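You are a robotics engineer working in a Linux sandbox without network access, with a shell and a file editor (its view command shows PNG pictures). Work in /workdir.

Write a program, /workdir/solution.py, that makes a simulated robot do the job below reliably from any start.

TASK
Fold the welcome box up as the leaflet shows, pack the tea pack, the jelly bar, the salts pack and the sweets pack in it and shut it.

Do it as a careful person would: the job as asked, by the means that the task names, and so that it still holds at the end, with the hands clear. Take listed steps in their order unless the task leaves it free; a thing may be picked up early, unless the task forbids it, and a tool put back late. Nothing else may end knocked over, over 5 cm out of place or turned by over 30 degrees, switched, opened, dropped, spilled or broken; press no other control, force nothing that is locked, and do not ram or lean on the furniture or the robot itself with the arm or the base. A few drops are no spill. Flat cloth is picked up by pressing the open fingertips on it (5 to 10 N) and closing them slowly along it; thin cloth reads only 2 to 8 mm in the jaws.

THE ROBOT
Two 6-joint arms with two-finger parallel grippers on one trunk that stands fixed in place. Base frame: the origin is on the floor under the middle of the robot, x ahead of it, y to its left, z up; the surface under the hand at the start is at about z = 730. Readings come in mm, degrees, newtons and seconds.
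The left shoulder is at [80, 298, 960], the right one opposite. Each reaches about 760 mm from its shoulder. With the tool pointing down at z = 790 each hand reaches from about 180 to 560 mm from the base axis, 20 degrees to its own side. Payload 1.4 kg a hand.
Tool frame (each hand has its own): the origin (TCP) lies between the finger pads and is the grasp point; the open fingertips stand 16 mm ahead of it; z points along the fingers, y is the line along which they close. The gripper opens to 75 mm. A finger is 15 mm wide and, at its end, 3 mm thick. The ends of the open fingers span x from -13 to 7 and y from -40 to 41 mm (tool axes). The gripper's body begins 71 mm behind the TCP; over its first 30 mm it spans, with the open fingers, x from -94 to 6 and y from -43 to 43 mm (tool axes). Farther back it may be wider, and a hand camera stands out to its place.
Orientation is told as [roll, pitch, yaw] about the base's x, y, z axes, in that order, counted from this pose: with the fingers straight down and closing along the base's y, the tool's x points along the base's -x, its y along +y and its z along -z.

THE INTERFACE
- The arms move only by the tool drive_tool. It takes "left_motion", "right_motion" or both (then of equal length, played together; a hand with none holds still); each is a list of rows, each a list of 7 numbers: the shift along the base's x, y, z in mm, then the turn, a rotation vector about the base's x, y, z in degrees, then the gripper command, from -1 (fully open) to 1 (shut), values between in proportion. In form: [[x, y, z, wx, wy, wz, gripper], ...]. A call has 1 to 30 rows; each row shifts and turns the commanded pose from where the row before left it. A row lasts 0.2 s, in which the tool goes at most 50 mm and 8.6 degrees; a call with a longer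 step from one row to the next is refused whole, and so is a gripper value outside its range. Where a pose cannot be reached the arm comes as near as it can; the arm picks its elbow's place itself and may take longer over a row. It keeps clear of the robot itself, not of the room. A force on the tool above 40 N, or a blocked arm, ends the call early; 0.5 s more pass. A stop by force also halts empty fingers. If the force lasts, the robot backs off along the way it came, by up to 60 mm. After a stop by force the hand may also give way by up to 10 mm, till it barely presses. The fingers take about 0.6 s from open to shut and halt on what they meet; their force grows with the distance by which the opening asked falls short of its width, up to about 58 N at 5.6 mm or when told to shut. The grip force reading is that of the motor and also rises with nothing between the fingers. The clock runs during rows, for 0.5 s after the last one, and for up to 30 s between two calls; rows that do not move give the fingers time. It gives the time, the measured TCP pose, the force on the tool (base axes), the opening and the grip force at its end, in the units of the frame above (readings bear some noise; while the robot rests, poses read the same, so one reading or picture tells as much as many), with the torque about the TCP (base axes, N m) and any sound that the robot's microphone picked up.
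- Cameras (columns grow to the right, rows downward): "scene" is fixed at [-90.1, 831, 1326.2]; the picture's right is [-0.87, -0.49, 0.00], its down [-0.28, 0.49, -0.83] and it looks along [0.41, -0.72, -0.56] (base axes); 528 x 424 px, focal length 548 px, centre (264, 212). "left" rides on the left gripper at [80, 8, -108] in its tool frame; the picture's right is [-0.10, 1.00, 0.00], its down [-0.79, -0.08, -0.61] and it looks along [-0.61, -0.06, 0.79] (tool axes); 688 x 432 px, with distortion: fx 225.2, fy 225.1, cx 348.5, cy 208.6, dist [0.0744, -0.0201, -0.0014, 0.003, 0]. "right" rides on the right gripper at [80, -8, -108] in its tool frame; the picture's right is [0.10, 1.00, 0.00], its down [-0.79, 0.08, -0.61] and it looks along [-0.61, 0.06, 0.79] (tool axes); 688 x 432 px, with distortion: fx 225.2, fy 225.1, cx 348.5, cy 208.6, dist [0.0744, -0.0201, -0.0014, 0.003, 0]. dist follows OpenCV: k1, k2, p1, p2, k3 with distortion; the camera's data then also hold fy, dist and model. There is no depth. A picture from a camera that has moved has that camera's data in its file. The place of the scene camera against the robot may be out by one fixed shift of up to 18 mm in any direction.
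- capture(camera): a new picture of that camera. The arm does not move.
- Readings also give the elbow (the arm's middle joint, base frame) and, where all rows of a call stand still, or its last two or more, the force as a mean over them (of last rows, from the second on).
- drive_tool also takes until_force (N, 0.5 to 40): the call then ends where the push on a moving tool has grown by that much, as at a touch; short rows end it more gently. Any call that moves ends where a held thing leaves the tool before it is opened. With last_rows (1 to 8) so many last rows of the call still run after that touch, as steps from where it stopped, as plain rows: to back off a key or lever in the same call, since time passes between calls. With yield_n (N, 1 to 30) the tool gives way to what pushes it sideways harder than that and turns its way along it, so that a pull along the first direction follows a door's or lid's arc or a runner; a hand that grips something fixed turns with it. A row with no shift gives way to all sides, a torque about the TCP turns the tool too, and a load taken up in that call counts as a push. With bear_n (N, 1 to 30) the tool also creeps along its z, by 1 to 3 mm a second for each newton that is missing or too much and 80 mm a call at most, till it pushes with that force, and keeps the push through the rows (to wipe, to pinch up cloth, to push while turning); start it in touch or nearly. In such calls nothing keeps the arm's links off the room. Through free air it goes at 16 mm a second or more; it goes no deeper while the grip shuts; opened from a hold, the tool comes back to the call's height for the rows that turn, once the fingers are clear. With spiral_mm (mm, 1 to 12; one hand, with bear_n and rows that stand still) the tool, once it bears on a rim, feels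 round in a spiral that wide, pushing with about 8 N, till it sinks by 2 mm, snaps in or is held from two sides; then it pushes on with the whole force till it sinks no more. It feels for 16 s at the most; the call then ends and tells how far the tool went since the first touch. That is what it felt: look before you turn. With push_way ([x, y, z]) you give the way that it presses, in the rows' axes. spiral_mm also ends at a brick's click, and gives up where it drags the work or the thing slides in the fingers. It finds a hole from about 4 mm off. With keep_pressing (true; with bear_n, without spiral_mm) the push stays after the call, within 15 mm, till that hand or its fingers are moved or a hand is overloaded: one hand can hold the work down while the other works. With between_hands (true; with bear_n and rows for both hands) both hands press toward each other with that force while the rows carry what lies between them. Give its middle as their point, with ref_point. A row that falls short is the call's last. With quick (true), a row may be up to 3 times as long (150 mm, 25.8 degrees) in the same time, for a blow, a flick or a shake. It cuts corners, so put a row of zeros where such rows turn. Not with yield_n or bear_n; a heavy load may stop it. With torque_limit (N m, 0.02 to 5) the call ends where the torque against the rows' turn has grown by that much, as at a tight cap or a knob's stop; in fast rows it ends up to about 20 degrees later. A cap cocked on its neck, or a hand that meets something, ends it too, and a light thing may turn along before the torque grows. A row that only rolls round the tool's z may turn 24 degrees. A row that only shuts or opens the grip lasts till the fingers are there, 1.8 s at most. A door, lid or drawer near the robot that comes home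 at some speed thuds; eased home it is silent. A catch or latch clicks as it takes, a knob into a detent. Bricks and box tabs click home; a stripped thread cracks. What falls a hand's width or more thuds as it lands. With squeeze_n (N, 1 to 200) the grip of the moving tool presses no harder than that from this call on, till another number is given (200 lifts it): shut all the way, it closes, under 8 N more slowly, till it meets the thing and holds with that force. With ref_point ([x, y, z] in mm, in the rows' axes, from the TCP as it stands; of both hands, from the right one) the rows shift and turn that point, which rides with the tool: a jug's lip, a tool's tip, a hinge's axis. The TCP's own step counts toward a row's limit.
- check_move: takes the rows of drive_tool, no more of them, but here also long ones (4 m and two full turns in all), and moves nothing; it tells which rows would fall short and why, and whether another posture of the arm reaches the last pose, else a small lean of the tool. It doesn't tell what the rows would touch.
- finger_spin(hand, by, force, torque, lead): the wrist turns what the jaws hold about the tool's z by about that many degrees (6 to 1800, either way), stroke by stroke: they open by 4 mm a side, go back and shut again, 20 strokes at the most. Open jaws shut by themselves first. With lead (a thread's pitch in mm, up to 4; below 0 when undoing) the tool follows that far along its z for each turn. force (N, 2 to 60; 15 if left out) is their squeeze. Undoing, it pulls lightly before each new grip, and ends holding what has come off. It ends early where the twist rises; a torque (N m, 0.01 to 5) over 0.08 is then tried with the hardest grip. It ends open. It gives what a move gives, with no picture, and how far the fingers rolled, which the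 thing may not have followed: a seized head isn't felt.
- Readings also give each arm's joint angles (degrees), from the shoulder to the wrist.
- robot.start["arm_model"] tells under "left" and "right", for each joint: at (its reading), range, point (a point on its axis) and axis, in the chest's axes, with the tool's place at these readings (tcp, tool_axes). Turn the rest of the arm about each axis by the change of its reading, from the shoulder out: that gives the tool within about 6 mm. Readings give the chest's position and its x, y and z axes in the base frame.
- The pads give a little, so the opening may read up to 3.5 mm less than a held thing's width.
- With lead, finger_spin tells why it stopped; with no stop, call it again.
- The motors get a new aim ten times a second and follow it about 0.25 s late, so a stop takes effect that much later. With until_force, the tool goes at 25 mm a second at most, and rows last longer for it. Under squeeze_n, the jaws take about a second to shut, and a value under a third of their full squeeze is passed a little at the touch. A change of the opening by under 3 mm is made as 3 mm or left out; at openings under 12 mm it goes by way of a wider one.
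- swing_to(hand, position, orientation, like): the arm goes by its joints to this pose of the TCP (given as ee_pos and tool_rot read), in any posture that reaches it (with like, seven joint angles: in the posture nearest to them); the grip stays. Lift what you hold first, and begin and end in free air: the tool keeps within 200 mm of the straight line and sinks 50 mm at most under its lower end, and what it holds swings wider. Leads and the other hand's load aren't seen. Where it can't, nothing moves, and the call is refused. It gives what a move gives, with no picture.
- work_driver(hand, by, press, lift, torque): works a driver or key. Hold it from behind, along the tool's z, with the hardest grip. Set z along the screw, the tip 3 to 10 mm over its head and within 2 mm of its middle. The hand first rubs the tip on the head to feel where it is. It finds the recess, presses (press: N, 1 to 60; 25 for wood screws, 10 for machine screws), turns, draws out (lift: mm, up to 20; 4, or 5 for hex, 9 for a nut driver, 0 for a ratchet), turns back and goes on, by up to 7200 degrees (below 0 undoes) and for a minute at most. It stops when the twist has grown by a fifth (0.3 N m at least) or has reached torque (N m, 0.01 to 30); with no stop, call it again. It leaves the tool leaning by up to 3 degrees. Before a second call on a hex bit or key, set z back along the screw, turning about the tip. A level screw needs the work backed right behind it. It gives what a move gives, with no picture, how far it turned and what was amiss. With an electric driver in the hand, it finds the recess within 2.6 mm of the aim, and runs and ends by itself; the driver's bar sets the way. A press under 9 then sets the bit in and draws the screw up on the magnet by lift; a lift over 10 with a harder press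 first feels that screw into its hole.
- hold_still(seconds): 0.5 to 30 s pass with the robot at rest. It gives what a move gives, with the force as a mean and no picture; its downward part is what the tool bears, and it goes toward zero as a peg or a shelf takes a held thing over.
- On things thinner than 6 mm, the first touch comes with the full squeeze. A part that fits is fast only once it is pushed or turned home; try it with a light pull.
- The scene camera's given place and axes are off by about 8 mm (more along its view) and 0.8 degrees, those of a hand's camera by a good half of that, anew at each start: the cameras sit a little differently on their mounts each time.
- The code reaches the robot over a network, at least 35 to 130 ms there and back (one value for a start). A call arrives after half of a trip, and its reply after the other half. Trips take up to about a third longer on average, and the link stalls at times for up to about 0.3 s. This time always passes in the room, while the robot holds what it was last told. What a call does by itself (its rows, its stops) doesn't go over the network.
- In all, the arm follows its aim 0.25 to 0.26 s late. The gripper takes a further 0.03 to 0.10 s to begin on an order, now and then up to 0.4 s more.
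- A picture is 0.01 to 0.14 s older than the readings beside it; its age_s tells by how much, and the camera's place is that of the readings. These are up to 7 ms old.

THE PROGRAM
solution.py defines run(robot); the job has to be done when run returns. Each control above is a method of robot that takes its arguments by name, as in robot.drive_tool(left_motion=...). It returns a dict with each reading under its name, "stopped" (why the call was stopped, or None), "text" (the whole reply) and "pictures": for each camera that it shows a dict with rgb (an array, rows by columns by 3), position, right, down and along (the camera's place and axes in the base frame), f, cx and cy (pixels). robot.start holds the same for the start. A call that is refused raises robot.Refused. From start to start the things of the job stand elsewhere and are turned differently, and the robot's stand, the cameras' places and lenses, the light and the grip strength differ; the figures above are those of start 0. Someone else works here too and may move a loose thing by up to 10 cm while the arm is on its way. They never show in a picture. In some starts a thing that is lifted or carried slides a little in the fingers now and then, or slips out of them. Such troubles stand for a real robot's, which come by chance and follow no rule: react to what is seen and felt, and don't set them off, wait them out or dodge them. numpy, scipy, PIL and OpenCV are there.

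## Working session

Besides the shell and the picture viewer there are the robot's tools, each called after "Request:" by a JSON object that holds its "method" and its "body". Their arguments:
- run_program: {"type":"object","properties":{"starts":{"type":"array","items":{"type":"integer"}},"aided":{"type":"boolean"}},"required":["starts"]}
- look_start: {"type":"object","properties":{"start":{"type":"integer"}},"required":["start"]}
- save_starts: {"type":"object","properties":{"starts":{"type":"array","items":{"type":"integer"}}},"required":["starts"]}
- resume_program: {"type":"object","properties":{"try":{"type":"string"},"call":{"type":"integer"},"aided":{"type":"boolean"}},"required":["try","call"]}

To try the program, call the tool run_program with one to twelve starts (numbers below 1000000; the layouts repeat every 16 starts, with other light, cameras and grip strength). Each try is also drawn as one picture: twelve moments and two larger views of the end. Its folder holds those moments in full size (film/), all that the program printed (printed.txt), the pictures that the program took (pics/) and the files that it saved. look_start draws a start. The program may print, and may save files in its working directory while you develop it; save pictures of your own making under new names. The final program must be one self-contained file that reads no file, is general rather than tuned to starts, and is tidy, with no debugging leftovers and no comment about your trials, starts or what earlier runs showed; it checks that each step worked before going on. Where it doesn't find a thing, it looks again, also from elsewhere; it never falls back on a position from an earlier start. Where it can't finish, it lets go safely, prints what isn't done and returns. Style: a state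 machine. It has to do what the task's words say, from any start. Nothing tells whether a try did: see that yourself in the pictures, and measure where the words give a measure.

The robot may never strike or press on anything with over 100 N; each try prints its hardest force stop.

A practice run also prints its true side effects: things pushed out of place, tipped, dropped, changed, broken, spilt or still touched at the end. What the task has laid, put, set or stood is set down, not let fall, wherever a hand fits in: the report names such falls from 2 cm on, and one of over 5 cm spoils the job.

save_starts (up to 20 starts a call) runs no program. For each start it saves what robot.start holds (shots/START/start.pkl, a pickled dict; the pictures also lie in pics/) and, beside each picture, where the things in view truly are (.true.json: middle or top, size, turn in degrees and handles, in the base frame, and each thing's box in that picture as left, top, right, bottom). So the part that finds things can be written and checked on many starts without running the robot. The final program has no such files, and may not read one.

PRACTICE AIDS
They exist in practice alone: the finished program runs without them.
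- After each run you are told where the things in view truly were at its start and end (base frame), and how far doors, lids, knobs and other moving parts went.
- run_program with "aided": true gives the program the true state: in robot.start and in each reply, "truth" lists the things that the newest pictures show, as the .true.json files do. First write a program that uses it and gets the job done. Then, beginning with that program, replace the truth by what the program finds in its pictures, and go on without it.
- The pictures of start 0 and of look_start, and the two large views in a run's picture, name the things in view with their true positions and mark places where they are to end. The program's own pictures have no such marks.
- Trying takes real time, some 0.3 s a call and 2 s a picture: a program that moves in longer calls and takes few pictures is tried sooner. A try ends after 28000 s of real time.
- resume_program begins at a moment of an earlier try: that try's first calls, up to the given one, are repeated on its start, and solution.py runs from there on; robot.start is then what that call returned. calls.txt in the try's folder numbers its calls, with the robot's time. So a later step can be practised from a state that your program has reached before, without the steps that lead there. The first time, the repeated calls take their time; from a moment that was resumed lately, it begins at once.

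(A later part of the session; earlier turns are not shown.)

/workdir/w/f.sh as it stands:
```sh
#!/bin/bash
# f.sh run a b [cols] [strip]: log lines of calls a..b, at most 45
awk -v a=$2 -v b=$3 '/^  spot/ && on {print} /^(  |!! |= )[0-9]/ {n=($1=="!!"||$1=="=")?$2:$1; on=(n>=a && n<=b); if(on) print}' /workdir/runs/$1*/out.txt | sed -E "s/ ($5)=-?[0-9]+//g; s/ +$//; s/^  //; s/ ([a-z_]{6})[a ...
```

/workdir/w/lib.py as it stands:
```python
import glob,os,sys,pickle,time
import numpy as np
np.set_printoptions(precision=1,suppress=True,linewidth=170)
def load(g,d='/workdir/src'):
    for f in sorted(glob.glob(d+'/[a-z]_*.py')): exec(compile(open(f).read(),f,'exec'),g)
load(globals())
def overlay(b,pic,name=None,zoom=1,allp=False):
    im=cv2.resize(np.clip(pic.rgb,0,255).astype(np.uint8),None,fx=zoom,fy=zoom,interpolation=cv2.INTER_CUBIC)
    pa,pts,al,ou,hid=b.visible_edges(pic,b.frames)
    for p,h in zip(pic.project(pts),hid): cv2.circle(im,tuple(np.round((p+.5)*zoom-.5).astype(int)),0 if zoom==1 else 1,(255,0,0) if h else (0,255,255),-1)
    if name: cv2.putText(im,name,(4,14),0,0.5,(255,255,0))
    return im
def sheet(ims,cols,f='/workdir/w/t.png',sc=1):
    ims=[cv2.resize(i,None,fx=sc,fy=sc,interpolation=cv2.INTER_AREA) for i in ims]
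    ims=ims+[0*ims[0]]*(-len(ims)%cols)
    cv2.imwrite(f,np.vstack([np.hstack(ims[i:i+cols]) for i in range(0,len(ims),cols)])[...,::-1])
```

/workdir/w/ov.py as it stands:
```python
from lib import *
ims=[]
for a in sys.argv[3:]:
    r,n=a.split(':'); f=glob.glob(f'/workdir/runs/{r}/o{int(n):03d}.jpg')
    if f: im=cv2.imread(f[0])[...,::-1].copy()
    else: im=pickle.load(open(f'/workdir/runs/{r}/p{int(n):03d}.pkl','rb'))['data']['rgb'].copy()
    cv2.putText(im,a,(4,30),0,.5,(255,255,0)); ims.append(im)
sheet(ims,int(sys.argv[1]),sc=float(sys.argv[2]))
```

```bash
cd /workdir; for s in 1 3 4 9 10; do echo "== $s"; grep -E 'pry_up:(2[3-9]|3)' runs/089_start$s/out.txt | sed -E 's/ (BW|RLW|LLW|RBE=8)=-?[0-9]+//; s/ w60\..//; s/pry_up//; s/^ +//' | cut -c1-70 | head -14 | paste - - ; done; echo; grep -E 'pry_up:(2[3-9])' runs/089_start7/out.txt | sed -E 's/ w60\..//; s/pry_up//; s/^ +//' | cut -c1-70 | tail -24 | paste - - 
```

```text
== 1
105 :23 look r d (1 0 1) err (-4 -12 -3) 	106 :24 r(84 137 0) e(2 3 0) F(0 -4 1) B(329 19 0)3  
107 :26 r(84 137 1) e(2 3 1) F(0 -4 0) w59.8 B(329 19 0)3  	108 :27 r(90 114 18) e(8 27 8) F(2 1 0) w59.4 B(329 19 0)3  
109 :33 r(69 86 39) e(-2 0 -2) F(1 0 -1) w59.4 B(329 19 0)3  	111 :23 look r d (0 1 0) err (-4 -13 -3) 
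112 :24 r(83 135 -1) e(1 4 -1) F(1 -4 1) B(329 19 0)3  	113 :26 r(83 136 -1) e(1 4 -1) F(1 -4 -1) w59.8 B(329 19 0)3  
114 :27 r(85 134 12) e(3 7 2) F(0 -4 0) w59.8 B(329 19 0)3 RBE=14 	115 :30 r(71 134 4) e(4 7 4) F(2 -2 0) w59.8 B(329 19 0)3 RBE=12 
155 :23 look r d (3 1 1) err (-1 -14 -2) 	156 :24 r(-74 136 2) e(1 4 2) F(1 -5 2) B(381 13 0)20 
157 :26 r(-74 136 2) e(1 4 2) F(1 -4 0) B(381 13 0)20 	158 :27 r(-75 136 11) e(0 5 1) F(2 -4 1) B(381 13 0)20 RFE=11 
== 3
87 :23 look r d (-1 0 -2) err (-13 -2 1) 	88 :24 r(83 139 0) e(1 1 0) F(-1 -5 2) B(367 12 0)3  
89 :26 r(83 139 0) e(1 1 0) F(1 -4 2) B(367 12 0)3  	90 :27 r(84 138 9) e(1 3 -1) F(2 -3 -1) B(367 12 0)4 RBE=8 
91 :30 r(71 137 2) e(3 3 2) F(2 -4 0) B(367 13 0)4 RBE=8 	131 :23 look r d (2 1 1) err (-10 1 0) 
132 :24 r(-74 139 3) e(2 1 3) F(0 -3 4) B(393 -1 0)17 	133 :26 r(-74 139 3) e(2 1 3) F(0 -3 1) B(393 -1 0)17 
134 :27 r(-76 139 10) e(0 1 0) F(2 -2 0) B(393 -1 0)17 RFE=9 	135 :30 r(-89 138 2) e(1 3 2) F(2 -3 2) B(393 -1 0)17 RFE=8 
217 :23 look l d (2 1 2) err (-11 2 0) 	218 :24 l(2 205 -2) e(2 -3 -2) F(-1 5 0) w70.3 B(380 -8 0)-6 FW=67 LBE
219 :26 l(2 205 -1) e(2 -3 -1) F(1 5 0) w70.3 B(380 -8 0)-6 FW=67 LBE=	220 :27 l(1 205 9) e(1 -4 -1) F(2 3 0) w70.3 B(380 -8 0)-6 FW=67 LBE=7
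== 4
129 :23 look r d (0 -1 1) err (4 -6 -1) 	130 :24 r(82 137 -1) e(0 2 -1) F(0 -6 0) B(302 1 0)4  
131 :26 r(82 137 0) e(0 2 0) F(0 -4 0) B(303 1 0)4  	132 :27 r(82 136 10) e(0 5 0) F(1 -4 0) B(303 1 0)5 RBE=11 
133 :30 r(69 136 2) e(2 5 2) F(2 -3 1) B(303 1 0)5 RBE=9 	173 :23 look r d (2 -1 0) err (7 -7 -2) 
174 :24 r(-76 137 3) e(-1 2 3) F(2 -4 3) B(378 12 0)18 	175 :26 r(-76 137 3) e(-1 2 3) F(0 -4 1) w59.9 B(378 12 0)18 
176 :27 r(-77 137 10) e(-2 3 0) F(1 -4 0) B(378 12 0)18 RFE=9 	177 :30 r(-91 137 2) e(-1 4 2) F(0 -5 4) w59.9 B(378 12 0)18 RFE=8 
== 9
93 :23 look r d (0 0 0) err (1 -12 -2) 	94 :24 r(84 137 -2) e(2 3 -2) F(-1 -6 0) B(380 11 0)3  
95 :26 r(84 137 0) e(2 3 0) F(0 -3 0) B(380 11 0)3  	96 :27 r(84 136 10) e(2 5 0) F(1 -4 1) B(380 11 0)3 RBE=12 
97 :30 r(70 135 2) e(3 5 2) F(2 -3 1) B(380 11 0)3 RBE=11 	137 :23 look r d (3 0 2) err (5 -12 -2) 
138 :24 r(-73 136 2) e(2 4 2) F(1 -5 2) B(378 11 0)19 	139 :26 r(-73 137 2) e(2 3 2) F(2 -5 0) B(378 11 0)19 
140 :27 r(-74 137 11) e(0 4 1) F(3 -3 0) B(378 11 0)19 RFE=11 	141 :30 r(-89 136 2) e(1 5 2) F(1 -3 1) B(378 11 0)19 RFE=9 
223 :23 look l d (1 1 -1) err (2 -12 -2) 	224 :24 l(0 205 0) e(0 -3 0) F(0 3 0) w70.7 B(369 10 0)-5 FW=66 LBE=81
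225 :26 l(0 206 0) e(0 -2 0) F(0 4 -1) w70.7 B(369 10 0)-5 FW=66 LBE=8	226 :27 l(-4 206 9) e(-4 -3 -1) F(-1 4 0) w70.7 B(369 10 0)-5 FW=66 LB
== 10
86 :23 look r d (0 -1 1) err (-9 -8 -2) 	87 :24 r(84 135 -2) e(1 5 -2) F(-1 -5 0) B(372 21 0)10  
88 :26 r(84 136 1) e(2 4 1) F(2 -4 1) B(372 21 0)10 RBE=3 	89 :27 r(84 135 10) e(1 6 0) F(2 -4 -1) B(372 21 0)10 RBE=9 
90 :30 r(69 134 0) e(1 7 0) F(2 -4 1) B(372 21 0)10 RBE=7 	130 :23 look r d (2 -2 -1) err (-7 -8 -2) 
131 :24 r(-73 137 2) e(2 3 2) F(2 -4 5) B(387 7 0)20 	132 :26 r(-73 136 2) e(1 4 2) F(3 -3 2) B(387 7 0)19 
133 :27 r(-74 136 11) e(1 5 1) F(2 -4 3) B(387 7 0)19 RFE=8 	134 :30 r(-88 136 4) e(1 5 4) F(-1 -5 6) B(387 7 0)19 RFE=8 
232 :23 look l d (1 0 -1) err (-8 -7 -2) 	233 :24 l(4 205 0) e(4 -3 0) F(-1 4 0) w70.2 B(378 3 0)-5 FW=67 LBE=80
234 :26 l(4 205 0) e(3 -3 0) F(0 5 0) w70.2 B(378 3 0)-5 FW=67 LBE=80 	235 :27 l(3 205 11) e(2 -4 1) F(1 4 1) w70.2 B(378 3 0)-5 FW=67 LBE=80

166 :23 look l d (-2 1 -2) err (-1 11 1) FW~-5/0 RFE~-4/0	167 :24 l(87 135 -5) e(5 -4 -5) F(1 4 0) B(394 -3 0)0  
168 :26 l(87 136 -3) e(5 -4 -3) F(0 4 1) B(394 -3 0)0  	169 :27 l(91 112 15) e(10 -29 5) F(1 0 -1) B(394 -3 0)0  
172 :23 look l d (0 -1 0) err (-1 11 1) FW~-5/0 RFE~-4/0	173 :24 l(84 134 -4) e(2 -6 -4) F(0 4 0) B(395 -3 0)0  
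174 :26 l(84 134 -2) e(3 -6 -2) F(0 4 0) B(395 -4 0)0 LBE=3 	175 :27 l(90 109 16) e(9 -31 6) F(2 -1 0) B(395 -4 0)-1  
178 :23 look l d (0 1 0) err (-1 12 2) FW~-5/0 RFE~-4/0	179 :24 l(86 134 -4) e(4 -5 -4) F(-1 4 1) B(395 -4 0)-1  
180 :26 l(86 134 -3) e(4 -5 -3) F(0 5 0) B(395 -4 0)-1  	181 :27 l(91 110 15) e(10 -30 5) F(1 -1 -1) B(395 -4 0)-1  
197 :23 look l d (-1 1 -1) err (-1 10 2) BW~-4/-0 RFE~-5/0	198 :24 l(85 135 -5) e(3 -4 -5) F(-1 5 2) w61.4 B(395 -5 0)-1  
199 :26 l(85 135 -3) e(3 -4 -3) F(3 4 -1) w61.4 B(396 -5 0)-1  	200 :27 l(90 110 15) e(8 -30 5) F(1 0 0) w61.0 B(396 -5 0)-1  
203 :23 look l d (-1 -1 0) err (-2 11 1) BW~-4/-0 RFE~-5/0	204 :24 l(85 133 -5) e(3 -6 -5) F(2 4 0) w61.4 B(396 -5 0)-1  
205 :26 l(84 133 -3) e(2 -6 -3) F(0 4 -1) w61.3 B(396 -5 0)-1  	206 :27 l(91 109 16) e(9 -31 6) F(1 0 -1) w61.0 B(396 -6 0)-1  
209 :23 look l d (0 0 1) err (-2 11 1) BW~-4/-0 RFE~-5/0	210 :24 l(85 134 -5) e(3 -6 -5) F(0 4 0) w61.4 B(396 -6 0)-1  
211 :26 l(86 133 -4) e(4 -6 -4) F(3 4 0) w61.4 B(396 -6 0)-1  	212 :27 l(89 111 14) e(7 -29 4) F(0 0 0) w61.0 B(396 -6 0)-1  
```

```bash
cd /workdir/w; python ov.py 2 1 089_start7:104 089_start7:166 
```

```text
(no output)
```

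View /workdir/w/t.png

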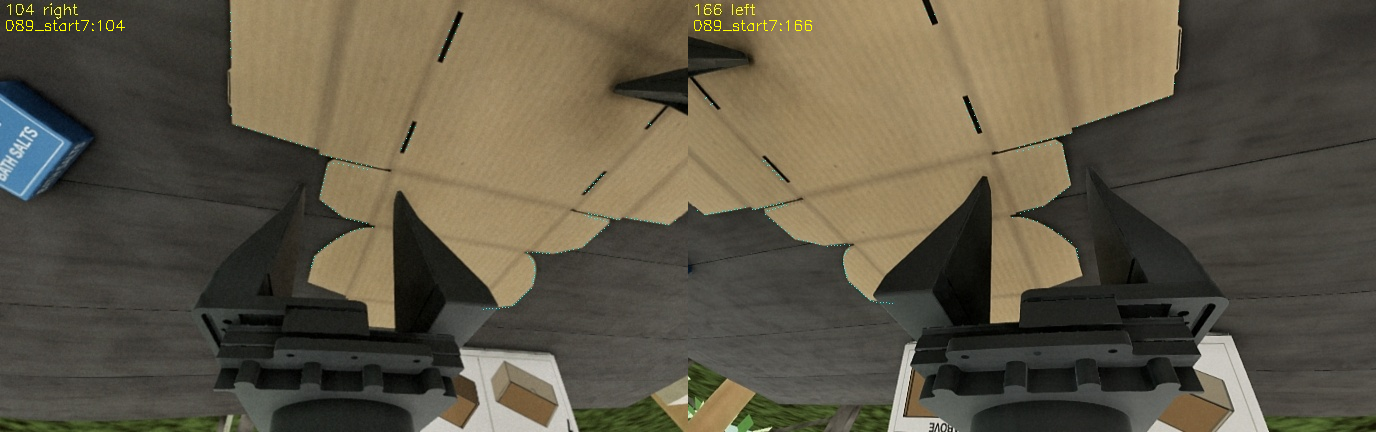

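```bash
cd /workdir; cat src/i_packing.py src/e_things.py; E=1 bash w/f.sh 089_start1/ 372 379 130 '[A-Z]+'; E=1 bash w/f.sh 089_start10 170 174 130 '[A-Z]+'
```

```text
# ----------------------------------------------------------------------------- packing

CARRY_HEIGHT, RIM_HEIGHT = 24, 77
STOW_PITCH = 33     # with less, the hand's body meets the lid


class Grip:
    """How the jaws sit on a pack: along its length or across it, turned by twist against it."""

    def __init__(self, pack, lengthwise, twist, pitch):
        self.side, self.lengthwise, self.twist, self.pitch = pack.side, lengthwise, twist, pitch
        self.span = pack.size[0 if lengthwise else 1]
        self.opening = min(OPEN, self.span + 24)

    def pose(self, place, lift, width=0):
        point = vec(*place[:2], TABLE + PACK_HEIGHT / 2 + lift)
        return Goal(point, attitude(place[2] + self.twist, self.pitch), width, PAD)

    def fingertips(self, place):
        goal = self.pose(place, 0)
        return [goal.tcp + goal.frame @ vec(x, side * (self.opening / 2 + 4), 14) for x in (-14, 7) for side in SIDES]

    def check(self, hands):
        if not -7 < hands.arms[self.side].width - self.span < 4:
            raise Interrupted("the pack isn't in the fingers")


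def choose_grip(hands, pack, others, pitches):
    """A grip with one of these pitches that the arm can take where the pack lies."""
    outward = np.degrees(np.arctan2(pack.place[1] - pack.side * 298, pack.place[0] - 80))
    for lengthwise, pitch in product((False, True) if pack.size[0] < OPEN - 12 else (False,), pitches):
        first = wrap(pack.place[2] + 90 * lengthwise - outward, 180) + outward
        for yaw in (first, first - 180 * np.sign(first - outward)):
            grip = Grip(pack, lengthwise, yaw - pack.place[2], pitch)
            room = all(other.distance(grip.fingertips(pack.place)) > 7 for other in others)
            if room and abs(yaw) < 125 and hands.reaches(pack.side, *(grip.pose(pack.place, z) for z in (70, 0))):
                return grip
    return None


def hover(hands, pack, goal):
    """Go above a pack and look at it; True if it lies where it was thought to."""
    side, thought = pack.side, pack.place.copy()
    hands.move({side: goal})
    if not pack.spot([hands.look(side)]):
        pack.place = None
        raise Interrupted("a pack isn't where it was")
    return np.linalg.norm(pack.place[:2] - thought[:2]) < 22 and abs(pack.place[2] - thought[2]) < 12


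def pick(hands, pack, others, pitches):
    """Take a pack; returns the grip, or None if there is none to be had."""
    side = pack.side
    for _ in range(4):
        grip = choose_grip(hands, pack, others, pitches)
        if grip is None:
            return None
        if hover(hands, pack, grip.pose(pack.place, 70, grip.opening)):
            break
    hands.move({side: grip.pose(pack.place, 24, grip.opening)}, speed=120)
    hands.settle(side, (grip.opening - grip.span) / 3)
    hands.move({side: grip.pose(pack.place, 0, grip.opening)}, speed=70)
    if hands.miss(side)[2] > 8:
        raise Interrupted("a finger has come down on a pack")
    hands.move({side: grip.pose(pack.place, 0)}, rest=3, squeeze_n=14)
    grip.check(hands)
    hands.move({side: grip.pose(pack.place, CARRY_HEIGHT)}, speed=100)
    grip.check(hands)
    return grip


def draw_nearer(hands, pack):
    """Press on a pack that can't be gripped where it lies, and slide it toward the middle of the hand's reach."""
    side = pack.side
    way = vec(400, side * 340, 0) - vec(*pack.place[:2], 0)
    way *= min(1, 100 / np.linalg.norm(way))
    outward = np.degrees(np.arctan2(pack.place[1] - side * 298, pack.place[0] - 80))
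    frame = attitude(outward, np.interp(pack.place[0], (280, 560), (0, 45)))

    def pose(lift, share=0, push=(0, 0, 0)):
        return Goal(vec(*pack.place[:2], TABLE + PACK_HEIGHT + lift) + share * way, frame, 16, push=push)

    hover(hands, pack, pose(60, 0.15))
    hands.move({side: [pose(20), pose(0), pose(0, 0, -3 * Z)]}, speed=80)
    hands.move({side: pose(0, 1, 1.2 * way / np.linalg.norm(way) - 3 * Z)}, speed=70, rest=1)
    hands.move({side: [pose(0, 1), pose(70, 1)]}, speed=120)
    pack.place[:2] += way[:2]
    pack.spot([hands.look(side)])


def set_aside(hands, pack, others, blocked):
    """Put a pack on a free spot at its side of the carton, turned to suit the grip for stowing it."""
    side, grip = pack.side, pick(hands, pack, others, (25, 12, 36, 0, 45))
    if grip is None:
        return draw_nearer(hands, pack)
    spots = sorted(product(range(360, 481, 20), side * np.arange(330, 491, 20)),
                   key=lambda spot: np.linalg.norm(spot - pack.place[:2]) + abs(spot[1]))
    spots = [spot for spot in spots if cdist([spot], blocked).min() > 70 and all(other.distance([spot]) > 62 for other in others)]
    place = vec(*spots[0], -grip.twist) if spots else pack.place
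    hands.move({side: [grip.pose((pack.place + place) / 2, CARRY_HEIGHT), grip.pose(place, CARRY_HEIGHT)]})
    grip.check(hands)
    hands.move({side: grip.pose(place, -1)}, speed=60, rest=1)
    hands.move({side: grip.pose(place, 0, grip.opening)}, rest=1, squeeze_n=200)
    hands.move({side: grip.pose(place, 75, grip.opening)}, speed=140)
    pack.place = place


def over_berth(hands, pack, lift, width=0, x=2, y=38):
    return hands.at(pack.side, (x, y, CARD + PACK_HEIGHT / 2 + lift), attitude(0, STOW_PITCH), width, anchor=PAD)


def stow(hands, pack, grip):
    """Carry a pack into the carton and set it down."""
    side, floor, y = pack.side, pack.layer * PACK_HEIGHT, min(38, 63 - grip.span / 2)
    pack.place = None
    hands.move({side: over_berth(hands, pack, CARRY_HEIGHT, x=-10, y=200)})
    hands.look(side)
    grip.check(hands)
    hands.move({side: [over_berth(hands, pack, RIM_HEIGHT, x=-10, y=170), over_berth(hands, pack, RIM_HEIGHT, x=-4, y=y)]})
    hands.move({side: [over_berth(hands, pack, lift, y=y) for lift in (50, floor + 12)]}, speed=100)
    hands.move({side: over_berth(hands, pack, floor - 1, y=y)}, speed=50, rest=1)
    width = hands.arms[side].width + 8
    hands.move({side: hands.here(side, PAD).shifted(width=width)}, rest=2, squeeze_n=200)
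    hands.move({side: [hands.goal[side].shifted(lift * Z) for lift in (30, 100 - floor)]}, speed=100)


def lies_inside(hands, pack):
    """Look down into the carton for the pack's colour."""
    hands.move({pack.side: over_berth(hands, pack, 125, 60, x=0)})
    picture = hands.look(pack.side)
    pixels = np.vstack([np.argwhere(ndimage.binary_opening(pack.mask(picture)))[:, ::-1], (0, 0)])
    spots = hands.local(LEFT, picture.on_level(pixels, TABLE + PACK_HEIGHT * (pack.layer + 1)))
    return np.sum(np.all(np.abs(spots[:, :2]) < (BASE_X, BASE_Y - 5), axis=1)) > 150


# ----------------------------------------------------------------------------- the packs and the leaflet

PACK_HEIGHT = 17.0
COMPASS = np.array([(cosd(angle), sind(angle)) for angle in range(0, 360, 15)])


def patches(mask):
    solid = ndimage.binary_closing(ndimage.binary_opening(mask, np.ones((2, 2))), np.ones((5, 5)))
    labels, count = ndimage.label(solid)
    areas = np.bincount(labels.ravel())
    return [labels == label for label in range(1, count + 1) if 70 < areas[label] < 30000]


class Pack:
    """A pack: its look, its side and layer in the carton, and where it was last seen (x, y, yaw)."""

    def __init__(self, name, size, hues, saturation, side, layer):
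        self.name, self.size, self.hues, self.saturation = name, vec(*size), hues, saturation
        self.side, self.layer = side, layer
        self.place, self.doubt = None, np.inf

    def corners(self, place, heights=(0,)):
        return np.array([turn(place[2] * Z) @ vec(*(self.size / 2 * signs), TABLE + z) + vec(*place[:2], 0)
                         for z in heights for signs in product(SIDES, SIDES)])

    def distance(self, points):
        """Level distance of the nearest of these points from the pack."""
        local = (np.array(points)[:, :2] - self.place[:2]) @ turn(self.place[2] * Z)[:2, :2]
        return np.linalg.norm(np.maximum(np.abs(local) - self.size / 2, 0), axis=1).min()

    def mask(self, picture):
        hue, saturation, value = np.moveaxis(cv2.cvtColor(picture.rgb / 255, cv2.COLOR_RGB2HSV), -1, 0)
        return (hue > self.hues[0]) & (hue < self.hues[1]) & (saturation > self.saturation) & (saturation * value > 0.06)

    def blobs(self, picture):
        """The patches of the pack's colour, whole and their bright tops, each with the heights of its corners."""
        mask, value = self.mask(picture), picture.rgb.max(axis=-1)
        for whole in patches(mask):
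            top = whole & mask & (value > 0.72 * np.percentile(value[whole], 60))
            for patch, heights in [(whole, (0, PACK_HEIGHT))] + [(patch, (PACK_HEIGHT,)) for patch in patches(top)]:
                yield np.argwhere(patch)[:, ::-1], heights

    def find(self, picture):
        """Fit the pack's shape to the patches of its colour; returns its place and the doubt about it in mm."""
        best = None, np.inf
        for pixels, heights in self.blobs(picture):
            middle = picture.on_level(pixels.mean(axis=0), TABLE + PACK_HEIGHT)[0]
            if not (130 < middle[0] < 760 and abs(middle[1]) < 660):
                continue
            extent, scale = (pixels @ COMPASS.T).max(axis=0) + 0.5, np.linalg.norm(picture.slopes(middle)[:, :2], -2)
            for yaw in (0, 60, 120):
                fit = least_squares(lambda place: (picture.project(self.corners(place, heights)) @ COMPASS.T).max(axis=0) - extent,
                                    vec(*middle[:2], yaw), diff_step=1e-4, max_nfev=12)
                doubt = (np.sqrt(np.mean(fit.fun ** 2)) + 0.5) / scale
                if doubt < min(best[1], 9):
                    best = fit.x, doubt
        return best

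    def spot(self, pictures, doubt_limit=np.inf):
        """Look for the pack anew in these pictures; False if none shows it well enough."""
        place, doubt = min((self.find(picture) for picture in pictures), key=lambda found: found[1])
        if doubt < doubt_limit:
            before = 0 if self.place is None else self.place[2]
            self.place, self.doubt = vec(*place[:2], before + wrap(place[2] - before, 180)), doubt
        return doubt < doubt_limit


def all_packs():
    """In the order of packing."""
    return [Pack("tea pack", (68, 42), (80, 135), 0.2, LEFT, 0),
            Pack("jelly bar", (72, 30), (295, 352), 0.2, LEFT, 1),
            Pack("salts pack", (62, 40), (188, 225), 0.22, RIGHT, 0),
            Pack("sweets pack", (56, 36), (45, 66), 0.3, RIGHT, 1)]


def leaflet_points(picture):
    """Points of the table that the white leaflet stands on or hides."""
    top, bottom = picture.rgb.max(axis=-1), picture.rgb.min(axis=-1)
    white = cv2.morphologyEx(((bottom > 115) & (bottom > 0.83 * top)).astype(np.uint8), cv2.MORPH_OPEN, np.ones((3, 3)))
    labels = ndimage.label(white)[0]
    large = white * (np.bincount(labels.ravel())[labels] > 250)
    pixels = np.argwhere(large[::2, ::2])[:, ::-1] * 2
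    points = picture.on_level(np.vstack([pixels, (0, 0)]), TABLE)[:-1, :2]
    return np.unique(np.round(points[(points[:, 0] > 450) & (points[:, 0] < 850) & (np.abs(points[:, 1]) < 520)] / 8) * 8, axis=0)

170 hold_d:30 l(-19 34 22) e(-3 7 -3) F(-1 0 1) B(378 4 0)-5
173 hold_d:31 l(-18 34 3) e(-2 7 2) F(0 -1 -1) B(378 4 0)-5
!! 173 hold_d:31 stopped in row 4 (left hand): the force on the tool passed its limit a (0 -1 -1) (0 0 -1)
174 withdr:131 l(-18 45 17) e(0 0 0) F(-1 -1 -1) B(378 4 0)-5
awk: fatal: cannot open file `/workdir/runs/089_start1/*/out.txt' for reading: No such file or directory
```

```bash
cd /workdir; awk '{print}' runs/089_start1/out.txt | sed -n '/^# LOCK 328/,/^# PACK 371/p' | sed -E 's/ [A-Z]{2,3}=-?[0-9]+//g' | cut -c1-130 | head -12; sed -n '/^# SURVEY 0/,/^# CLEAR 33/p' runs/089_start4/out.txt | cut -c1-120 | grep -v withdr; sed -n 375,381p runs/089_start1/calls.txt | cut -c1-200
```

```text
# LOCK 328-371 t=580 B(375 9 0)-3
  373 hover:46 l(-116 335 73) e(-3 5 -3) F(1 0 -1) w66.0 B(375 9 0)-3 
  374 hover:47 look l d (-1 -3 0) err (2 -13 -3) RWT~90/85 RIW~90/94
  spot tea (297 339 -63) 0.8 err (14 -9 -3)
  375 pick:62 l(-118 337 28) e(-2 4 -3) F(0 0 1) w66.0 B(375 9 0)-3 
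  378 pick:64 l(-118 336 6) e(-3 4 -1) F(-1 0 0) w66.0 B(375 9 0)-3 
!! 378 pick:64 stopped in row 2 (left hand): the force on the tool passed its limit a (-1 0 0) (0 0 -1) 
While packing: stopped in row 2 (left hand): the force on the tool passed its limit at 40 N (the readings are from after the stop)
  379 withdraw:131 l(-127 348 16) e(0 -1 0) F(-1 2 -1) B(375 9 0)-3 
  380 withdraw:133 l(-135 377 126) e(1 -2 -2) F(0 0 -1) B(375 9 0)-3 
  381 withdraw:131 r(-36 241 129) e(0 0 0) F(0 0 0) w69.7 B(375 9 0)-3 
  382 withdraw:133 r(-37 260 173) e(-1 1 -1) F(0 1 0) w69.7 B(375 9 0)-3 
# SURVEY 0-6 t=7 B(350 -69 0)-4 
  8 hover:46 l(75 328 79) e(-2 0 1) F(0 0 0) w65.5 B(350 -69 0)-4  
  9 hover:47 look l d (-5 -1 -3) err (0 -13 -1) 
  spot tea (459 232 -4) 1.8 err (7 -15 -2)
  10 pick:62 l(80 321 35) e(0 -1 3) F(-1 1 1) w65.5 B(350 -69 0)-4  
  11 pick:64 l(80 323 9) e(0 0 1) F(0 0 0) w65.5 B(350 -69 0)-4  
  12 pick:67 l(80 322 8) e(0 -1 0) F(-1 0 0) B(350 -69 0)-4  
While clearing the packs from around the blank: the pack isn't in the fingers
# CLEAR 6-16 t=24 B(350 -69 0)-4 
  17 view_from:82 l(26 257 199) e(0 2 -1) F(-2 0 -1) | r(58 85 199) e(0 -2 -1) F(-2 -1 -1) B(350 -69 0)-4  
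= 18 review 0.66  err (-3 -9 -1) 
  spot tea (386 226 -5) 1.4 err (5 -13 -1)
  spot jel (399 340 -63) 2.4 err (8 -13 -4)
  spot sal (443 -253 78) 1.7 err (-7 -11 -4)
  spot swe (358 -361 68) 1.2 err (-11 -7 0)
  20 view_from:82 l(-114 406 219) e(2 -4 -1) F(1 -1 0) | r(-51 268 220) e(0 0 0) F(2 1 0) B(350 -69 0)-4  
= 21 review 0.74  err (-1 -13 -2) 
# SURVEY 16-22 t=31 B(350 -69 0)-4 
  24 hover:46 l(8 308 80) e(1 -2 2) F(0 -1 1) w65.7 B(350 -69 0)-4  
  25 hover:47 look l d (-1 0 0) err (0 -13 -2) 
  spot tea (390 224 -6) 1.2 err (9 -15 -2)
  26 pick:62 l(10 308 36) e(0 -1 4) F(0 -1 0) w65.7 B(350 -69 0)-4  
  27 pick:64 l(12 309 11) e(2 0 3) F(0 0 1) w65.7 B(350 -69 0)-4  
  28 pick:67 l(11 308 10) e(1 0 1) F(0 0 0) w41.2 B(350 -69 0)-4  
  29 pick:69 l(9 309 31) e(-1 1 -2) F(1 1 0) w41.2 B(350 -69 0)-4  
  30 set_aside:102 l(86 445 34) e(-1 2 1) F(-1 0 -1) w41.0 B(350 -69 0)-4  
  31 set_aside:104 l(87 444 10) e(0 1 3) F(0 -1 0) w41.0 B(350 -69 0)-4  
  32 set_aside:105 l(87 444 9) e(0 1 1) F(0 -1 1) w65.9 B(350 -69 0)-4  
  33 set_aside:106 l(86 442 80) e(-2 -1 -3) F(-1 0 0) w65.9 B(350 -69 0)-4  
# CLEAR 22-33 t=47 B(350 -69 0)-4 
  35 hover:46 r(107 164 77) e(-2 -3 -1) F(-1 0 0) w63.8 B(350 -69 0)-4  
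  36 hover:47 look r d (1 -6 5) err (4 -9 -1) 
  spot sal (450 -254 79) 1.5 err (0 -12 -3)
  37 pick:62 r(112 167 33) e(-1 -1 0) F(-1 0 0) w63.8 B(350 -69 0)-4  
  38 pick:64 r(112 167 9) e(0 -2 1) F(0 0 0) w63.8 B(350 -69 0)-4  
  39 pick:67 r(113 167 9) e(1 -1 0) F(0 0 0) w39.7 B(350 -69 0)-4  
  40 pick:69 r(110 167 29) e(-3 -1 -4) F(0 0 -1) w39.7 B(350 -69 0)-4  
  41 set_aside:102 r(123 216 31) e(-4 26 -1) F(0 1 0) w10.6 B(350 -69 0)-4  
!! 41 set_aside:102 stopped in row 8 (right hand): the held thing left the tool; the comma (1 1 0) (0 1 0) 
  42 set_aside:102 r(128 239 30) e(-1 2 -2) F(1 0 1) B(350 -69 0)-4  
While clearing the packs from around the blank: the pack isn't in the fingers
# CLEAR 33-46 t=66 B(350 -69 0)-4 
375 583.1 s drive_tool
376 584.3 s drive_tool
377 586.1 s drive_tool
378 586.8 s swing_to
379 587.8 s drive_tool
380 589.8 s drive_tool
381 590.9 s drive_tool
```

```bash
cd /workdir; cat src/h_sides.py; for s in 1 3 9 10; do echo "== $s"; sed -n '/^# SIDE_WALLS/,/^# PACK/p' runs/089_start$s/out.txt | grep -E 'click|^#|^!!|review' | grep -v SIDE_W | sed -E 's/ [lr]\([^)]*\)//g; s/ [eF]\([^)]*\)//g; s/ B\([^)]*\)-?[0-9]*//; s/ (LFE|RFE|LBE|RBE|LLW|RLW|LID|TF)[=~][-0-9/na]+//g' | cut -c1-120 | tail -n +2; done
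```

```text
# ----------------------------------------------------------------------------- side walls

def under_side(hands, side, angle, push=0, out=0):
    """The outer finger on the outside of a side wall."""
    ahead = vec(0, -sind(angle), cosd(angle))
    point = vec(-15, BASE_Y + 48 * cosd(angle) + out, 48 * sind(angle)) - 1.5 * ahead
    return hands.at(side, point, attitude(0, 25, 0, np.interp(angle, (25, 90), (54, 30))), 70, 1, push * ahead)


def push_side_up(hands, side):
    """Get a finger under a side wall and push it upright."""
    edge = (-15, 209)
    if hands.belief.angle(("outer", side)) < 7:
        pry_up(hands, side, edge, 70, 4.5)
        keys = (0, 3, 25, 28, 3.5), (6, 5, 25, 54, 2), (45, 6, 25, 54, 1)
    else:
        keys = (-26, 70, 25, 54), (-16, 25, 25, 54), (-11, 7, 25, 54), (45, 7, 25, 54)
    hands.move({side: [at_edge(hands, side, edge, 70, *key) for key in keys]}, speed=70)
    hands.move({side: [under_side(hands, side, angle, 0.5 + angle / 50) for angle in np.linspace(15, 85, 5)]},
               speed=70, rest=2)


def raise_side(hands, side):
    """Bend a side wall up; it springs back to about 35 degrees."""
    push_side_up(hands, side)
    away = under_side(hands, side, 30, out=85).shifted(70 * Z)
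    hands.move({side: [under_side(hands, side, *key) for key in ((55,), (35,), (30, 0, 60))] + [away]}, speed=110)
    hands.belief.expect(("outer", side), 35, 7)


def stand_front(hands, side):
    """With one finger pressing on the base, close the other against the front wall till that is upright."""
    def pose(x, z, width, press=0):
        return hands.at(side, (x, 55, z), attitude(-90, 22, 4), width, 1, (0.2 * press, 0, -press))

    x = min(-4, OPEN - 8 - BASE_X - WALL * cosd(hands.belief.angle("front")))
    hands.move({side: [beside(hands, side, OPEN), pose(x, 110, OPEN)]})
    hands.look(side)
    hands.move({side: pose(x, 22, OPEN)}, speed=110)
    hands.move({side: [pose(x + 3, 0, OPEN), pose(x + 3, CARD, OPEN, 15)]}, speed=80)
    for _ in range(2):
        x = hands.point(side)[0]
        if hands.arms[side].width > x + BASE_X + 0.5:
            hands.move({side: pose(x, CARD, x + BASE_X - 1.5, 15)}, speed=20, rest=2)
    hands.belief.expect("front", 87, 3)


def stand_back(hands, side):
    """Pinch the back ear, pull its wall upright and press the carton down by it."""
    def pose(wall, width=0, ear=84, above=0, press=0):
        up, inward = wall_axes(BACK, wall)
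        point = vec(BASE_X, 90.5, above) + 20 * up + 30 * (Y * cosd(ear) + inward * sind(ear))
        return hands.at(side, point, attitude(0, wall - 47), width, 0, (0.2 * press, 0, -press), MID)

    wall = hands.belief.angle("back")
    hands.move({side: pose(wall, 36, above=60).shifted(-25 * X)})
    hands.look(side)
    wall = hands.belief.angle("back")
    hands.move({side: [pose(wall, 36, above=30), pose(wall, 36)]}, speed=80)
    hands.move({side: pose(wall, 0, 88)}, rest=3, squeeze_n=45)
    if not 0.4 < hands.arms[side].width < 4:
        raise Interrupted("the back ear isn't in the fingers")
    hands.move({side: [pose(angle, 0, 90, press=(angle - 55) / 10) for angle in np.linspace(wall, 88, 4)[1:]]}, speed=50)
    hands.move({side: pose(88, 0, 90, press=13)}, speed=70)
    hands.belief.expect("back", 88, 2)
    hands.belief.expect(("back ear", side), 90, 2)


def release_front(hands, side):
    goal = hands.goal[side]
    hands.move({side: hands.here(side, goal.anchor)}, speed=100)
    spot = hands.point(side)
    hands.move({side: [hands.at(side, spot + vec(-4, 0, z), attitude(-90, 22, 4), 72, 1) for z in (8, 110)]}, speed=120)
    hands.move({side: [beside(hands, side, 70), parked(hands, side)]})
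    hands.belief.expect("front", 82, 3)


def release_pinch(hands, side):
    """Take the push off, then open and lift."""
    goal = hands.goal[side].shifted((hands.miss(side)[2] + 1) * Z)
    hands.move({side: goal}, speed=100)
    width = 36 if hands.arms[side].width < 8 else OPEN
    hands.move({side: goal.shifted(width=width)}, rest=1, squeeze_n=200)
    hands.move({side: goal.shifted(90 * Z - 20 * X, width=width)}, speed=100)
    park(hands, side)


def on_side_wall(hands, side, z, width=0, press=0):
    return hands.at(side, (-18, 90.5, z), attitude(0, 27), width, push=(0.2 * press, 0, -press))


def roll_side(hands, side):
    """The inner finger rolls the inner wall over the ears, while the outer finger backs the outer wall.

    The first of the two creases gives first if the finger presses close to it. It can be bent
    past square only while the outer wall leans away from the ears.
    """
    def way(angle):
        return vec(cosd(angle), sind(angle))

    def on_inner_wall(outer, top, inner, radius, off=1):
        return (vec(BASE_Y, CARD / 2) + WALL * way(outer) + 5 * way(outer + top)
                + radius * way(outer + top + inner) + off * way(outer + top + inner - 90))

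    def pose(point, lean, width, push=(0, 0), pitch=25, x=-15):
        return hands.at(side, (x, *point), attitude(0, pitch, 0, lean), width, -1, (0, *push))

    def key(outer, top, inner, radius, lean, push, inward=0, gap=1.5, width=None):
        point = on_inner_wall(outer, top, inner, radius)
        if width is None:
            width = (gap - (point - (BASE_Y, CARD / 2)) @ way(outer - 90)) / sind(outer + lean)
        return pose(point, lean, width, push * way(outer + top + inner + 90) - (inward, 0))

    if hands.belief.angle(("top", side)) + hands.belief.angle(("inner", side)) > 45:
        push_side_up(hands, side)
        keys = [(86, 20, 50, 16, 34, 0, 2), (80, 42, 60, 14, 30, 1, 1), (68, 68, 62, 15, 32, 5, 0),
                (58, 92, 60, 17, 36, 5.5, -0.5), (74, 70, 58, 20, 28, 2, 1), (90, 65, 58, 24, 16, 2, 2)]
    else:
        hands.move({side: [pose((215, 100), 55, 30, pitch=15, x=0), pose((190, 42), 58, 0, pitch=15, x=0)]})
        hands.move({side: pose(on_inner_wall(36, 0, 0, 19, 14), 58, 0, pitch=20, x=0)}, speed=100)
        hands.move({side: [key(51, 0, 0, 15, 52, 0.3, width=0), key(68, 2, 2, 15, 40, 0.7, width=0),
                           key(74, 2, 2, 15, 34, 0.7, width=30), key(88, 5, 4, 15, 32, 1.6, width=30)]}, speed=70)
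        keys = [(91, 14, 8, 15, 30, 4.2, 0, 0, 30), (91, 30, 10, 16, 26, 4.5, 0, 0, 30), (90, 48, 10, 17, 24, 4.4, 0.3, 8),
                (90, 63, 10, 18, 26, 4.2, 0.3, 5), (78, 78, 10, 19, 30, 4, -0.3, 3), (66, 92, 11, 20, 34, 4, -0.7),
                (58, 102, 11, 20, 36, 4, -0.8), (74, 82, 7, 22, 30, 2.5, 0.3), (90, 70, 8, 24, 26, 2.5, 1),
                (90, 88, 14, 26, 24, 3.8, 0.8), (90, 90, 35, 28, 16, 3.5, 0.5)]
    for step in keys + [(90, 88, 55, 28, 7, 2.8), (90, 88, 72, 28, 0, 2), (90, 88, 84, 28, 0, 1)]:
        hands.move({side: key(*step)}, speed=50)
        if hands.arms[side].force[2] > 13:
            return False
    return True


def pinch_flat(hands, side):
    """Pinch the doubled wall flat; False if it isn't between the fingers."""
    hands.move({side: on_side_wall(hands, side, 26)}, rest=5, squeeze_n=14)
    for _ in range(2):
        if hands.arms[side].width > 7.5:
            hands.move({side: [on_side_wall(hands, side, z, 18) for z in (hands.point(side)[2], 14)]}, speed=60)
            hands.move({side: on_side_wall(hands, side, 14)}, rest=4, squeeze_n=38)
    return 3.5 < hands.arms[side].width < 7.5


def stroke_down(hands, side, *squeezes):
    """Stroke the pinched inner wall down until its tabs click into their slots."""
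    for squeeze in squeezes:
        if hands.clicks >= 2:
            break
        if hands.point(side)[2] < 25:
            hands.move({side: [on_side_wall(hands, side, z, 8) for z in (hands.point(side)[2], 32)]}, speed=60)
        hands.move({side: on_side_wall(hands, side, 30)}, rest=3, squeeze_n=squeeze)
        for z, press in ((26, 0.9 * squeeze), (16, min(1.2 * squeeze, 24))):
            if hands.clicks < 2:
                hands.move({side: on_side_wall(hands, side, z, 0, press)}, speed=60, rest=1)
        hands.move({side: on_side_wall(hands, side, hands.point(side)[2] + 2, 0, 6)}, speed=100)
    return hands.clicks >= 2


def clamp_side_wall(hands, side):
    """Hold the carton down by a locked side wall."""
    hands.move({side: on_side_wall(hands, side, 95, 50)})
    hands.look(side)
    hands.move({side: on_side_wall(hands, side, 22, 40)}, speed=90)
    hands.move({side: on_side_wall(hands, side, 22)}, rest=3, squeeze_n=40)
    hands.move({side: on_side_wall(hands, side, hands.point(side)[2], 0, 14)}, speed=80)

== 1
  315 stroke_down:156 w6.2 LOW=35 RIW=93 ROW=90 RWT=87 click, click
= 326 review 0.77  err (1 -10 -2) FW~88/nan BW~91/nan LOW~24/24
# LOCK 278-328 t=524 LOW=24 RIW=93 ROW=90 RWT=86
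  358 stroke_down:156 w5.9 LIW=92 LOW=90 LWT=88 RIW=94 ROW=90 RWT=86 click, click
= 369 review 0.81  err (1 -13 -3) FW~89/nan BW~90/nan
# LOCK 328-371 t=580 LIW=92 LOW=90 LWT=89 RIW=94 ROW=90 RWT=85
!! 378 pick:64 stopped in row 2 (left hand): the force on the tool passed its limit a (-1 0 0) (0 0 -1) 
= 384 review 0.80  err (2 -13 -3)
# PACK 371-386 t=601 LIW=92 LOW=90 LWT=89 RIW=94 ROW=90 RWT=85
== 3
!! 310 stroke_down:153 stopped in row 1 (left hand): the force on the tool passed its limit a (0 0 0) (-1 0 1) 
= 316 review 0.77  err (-15 2 0) FW~82/nan BW~81/nan LOW~35/35 ROW~52/51 RWT~105/46 RIW~4/65
# LOCK 252-318 t=527 LOW=35 RIW=65 ROW=51 RWT=46
  357 stroke_down:156 w6.3 FW=87 LOW=27 RIW=90 ROW=90 RWT=91 click, click
= 367 review 0.79  err (-18 1 0) FW~88/nan BW~88/nan LOW~28/28
# LOCK 318-369 t=605 LOW=28 RIW=90 ROW=90 RWT=90
= 381 review 0.77  err (-13 6 1) 
  415 stroke_down:156 w6.3 LIW=92 LOW=90 LWT=88 RIW=91 ROW=90 RWT=90 click, click
= 426 review 0.78  err (-10 2 0) FW~89/nan BW~92/nan
# LOCK 369-428 t=680 LIW=92 LOW=90 LWT=88 RIW=91 ROW=90 RWT=89
# PACK 428-445 t=702 BW=89 FW=89 LIW=92 LOW=90 LWT=88
== 9
!! 290 roll_side:130 stopped in row 1 (right hand): the held thing left the tool; the comma (0 1 0) (-1 -1 1) 
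  299 stroke_down:156 w6.2 LOW=36 RIW=91 ROW=90 RWT=89 click, click
= 310 review 0.82  err (2 -12 -2) FW~91/nan BW~89/nan LOW~36/36
# LOCK 258-312 t=510 LOW=36 RIW=91 ROW=90 RWT=89
  342 stroke_down:156 w6.2 LIW=90 LOW=90 LWT=90 RIW=91 ROW=90 RWT=89 click, click
= 353 review 0.85  err (3 -14 -3) FW~89/nan BW~90/nan
# LOCK 312-355 t=568 LIW=90 LOW=90 LWT=90 RIW=91 ROW=90 RWT=89
# PACK 355-369 t=586 BW=89 FW=89 LIW=90 LOW=90 LWT=90
== 10
  308 stroke_down:156 w6.6 LOW=40 RIW=92 ROW=90 RWT=88 click, click
= 319 review 0.82  err (-5 -7 -2) FW~86/nan BW~90/nan LOW~40/39
# LOCK 267-321 t=547 LOW=39 RIW=92 ROW=90 RWT=87
  356 stroke_down:156 w6.2 LIW=92 LOW=90 LWT=89 RIW=92 ROW=90 RWT=88 click, click
= 367 review 0.83  err (-4 -6 -1) FW~88/nan BW~90/nan
# LOCK 321-369 t=610 LIW=92 LOW=90 LWT=89 RIW=92 ROW=90 RWT=88
# PACK 369-383 t=628 BW=89 FW=89 LIW=92 LOW=90 LWT=89
```

```bash
cd /workdir; N=60 bash w/f.sh 089_start3 259 311 135 'LFE|LBE|LLW|RLW|LID|TF|LOW|RFE|RBE' | grep -v ' look ' | sed -E 's/ B\(([0-9]+) (-?[0-9]+) (-?[0-9]+)\)(-?[0-9]+)/ \1,\2,\4/'
```

```text
260 stand_:61 l(43 92 33) F(-1 -1 0) w35.6 393,-3,-3 FW=80 ROW=39
261 stand_:62 l(43 91 33) F(-1 1 0) w1.0 393,-3,-3 FW=80 ROW=39
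262 stand_:65 l(28 90 21) F(-3 0 5) w1.0 393,-3,-3 FW=80 ROW=37
263 stand_:66 l(26 90 18) F(-3 0 13) w1.0 393,-3,-3 FW=80 ROW=37
264 releas:73 r(-9 56 3) F(0 1 3) w47.9 393,-3,-3 FW=80 ROW=37
265 releas:75 r(-12 57 109) F(0 0 1) w71.9 394,-3,-2 BW=91 FW=80
266 releas:76 r(-33 240 129) F(0 1 0) w60.1 395,-3,-2 BW=91 FW=80
268 roll_s:121 r(3 192 42) F(-1 1 0) 395,-3,-2 BW=91 ROW=37
269 roll_s:122 r(3 168 36) F(-1 0 -1) 395,-3,-3 ROW=37
270 roll_s:123 r(-15 92 77) F(-2 -1 -1) w30.4 394,-3,-3 ROW=88
271 roll_s:130 r(-18 81 77) F(0 -2 1) w30.0 392,-1,-4 RIW=9 ROW=90 RWT=12
272 roll_s:130 r(-19 77 74) F(-1 -2 2) w30.4 392,-1,-4 RIW=12 ROW=90 RWT=25
273 roll_s:130 r(-19 74 70) F(0 -1 3) w27.1 392,-1,-4 RIW=12 ROW=90 RWT=40
274 roll_s:130 r(-18 71 64) F(1 0 4) w30.4 392,-1,-4 RIW=12 ROW=90 RWT=61
275 roll_s:130 r(-18 82 61) F(0 0 4) w27.4 392,-1,-4 RIW=10 ROW=79 RWT=81
276 roll_s:130 r(-18 91 59) F(0 0 4) w27.4 392,-1,-4 RIW=9 ROW=71 RWT=87
277 roll_s:130 r(-18 94 57) F(-3 0 8) w24.8 392,-1,-4 RIW=8 ROW=68 RWT=90
278 roll_s:130 r(-18 85 61) F(-1 0 1) w28.1 392,-1,-4 RIW=7 ROW=74 RWT=89
279 roll_s:130 r(-18 67 61) F(0 -1 2) w33.7 392,-1,-4 RIW=9 ROW=90 RWT=75
280 roll_s:130 r(-17 63 55) F(-1 -1 5) w34.0 392,-1,-4 RIW=42 ROW=90 RWT=63
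281 roll_s:130 r(-15 70 39) F(-1 1 2) w31.0 392,-1,-4 RIW=85 ROW=89 RWT=63
282 roll_s:130 r(-14 74 35) F(-1 0 1) w24.4 393,-1,-4 RIW=94 ROW=89 RWT=62
283 roll_s:130 r(-12 78 33) F(0 2 1) w17.5 394,-2,-3 RIW=98 ROW=89 RWT=62
284 roll_s:130 r(-11 82 32) F(-1 1 2) w11.6 395,-3,-3 RIW=106 ROW=89 RWT=63
285 pinch_:138 r(-11 87 33) F(0 0 4) w5.9 395,-2,-3 RIW=116 ROW=90 RWT=64
286 stroke:153 r(-11 87 33) F(0 1 2) w5.9 395,-2,-3 RIW=116 ROW=90 RWT=64
287 stroke:156 r(-11 89 30) F(-4 -1 14) w5.9 395,-2,-3 RIW=114 ROW=90 RWT=66
288 stroke:156 r(-10 89 24) F(-5 0 19) w6.3 395,-2,-3 RIW=109 ROW=90 RWT=71
289 stroke:157 r(-9 88 26) F(1 1 4) w5.9 395,-2,-3 RIW=108 ROW=90 RWT=72
290 stroke:153 r(-9 88 28) F(1 0 0) w5.9 394,-2,-3 RIW=109 ROW=90 RWT=71
291 stroke:156 r(-11 89 25) F(-2 0 14) w5.9 394,-2,-3 RIW=109 ROW=90 RWT=72
292 stroke:156 r(-11 89 22) F(-5 0 23) w6.3 394,-2,-3 RIW=108 ROW=90 RWT=73
293 stroke:157 r(-9 88 25) F(-1 1 6) w5.9 394,-2,-3 RIW=107 ROW=90 RWT=73
294 releas:83 l(29 90 20) F(-2 1 1) w1.0 395,-2,-3 RIW=107 ROW=90 RWT=73
295 releas:85 l(30 90 19) F(0 -1 1) w36.0 395,-2,-3 RIW=107 ROW=90 RWT=73
296 releas:86 l(7 91 105) F(0 0 -1) w36.0 395,-2,-3 RIW=107 ROW=90 RWT=73
297 park:20 l(-33 242 128) F(-1 0 0) w60.1 394,-2,-3 BW=91 FW=83 RIW=107 ROW=90 RWT=73
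298 stand_:39 l(-2 56 109) F(0 0 0) 394,-2,-3 FW=83 RIW=107 ROW=90 RWT=73
300 stand_:41 l(13 46 36) F(0 0 1) 395,-3,-3 FW=84 RIW=107 ROW=90 RWT=73
301 stand_:42 l(20 45 28) F(-10 5 6) 395,-3,-4 BW=91 FW=92 RIW=107 ROW=90 RWT=73
302 stroke:152 r(-16 89 29) F(1 -1 1) w8.2 400,-6,-3 BW=91 FW=92 RIW=106 ROW=90 RWT=71
303 stroke:153 r(-15 90 29) F(1 -1 -2) w5.9 400,-6,-3 BW=91 FW=92 RIW=109 ROW=90 RWT=71
304 stroke:156 r(-15 92 27) F(-3 0 14) w5.9 400,-6,-3 BW=91 FW=92 RIW=109 ROW=90 RWT=71
305 stroke:156 r(-14 93 20) F(-4 -1 21) w6.3 401,-6,-3 BW=91 FW=91 RIW=108 ROW=90 RWT=73
306 stroke:157 r(-13 92 21) F(-2 0 8) w5.9 401,-6,-3 BW=91 FW=91 RIW=108 ROW=90 RWT=73
307 stroke:152 r(-15 91 28) F(1 0 -1) w8.2 401,-7,-2 BW=88 FW=91 RIW=106 ROW=90 RWT=71
310 stroke:153 r(-14 92 28) F(-1 0 1) w5.9 402,-7,-3 FW=87 RIW=109 ROW=90 RWT=71
!! 310 stroke:153 stopped in row 1 (left hand): the force on the tool passed its limit a (0 0 0) (-1 0 1)
311 withdr:131 l(-22 47 2) F(1 0 0) 397,-19,-2 FW=84 RIW=68 ROW=83 RWT=50
```

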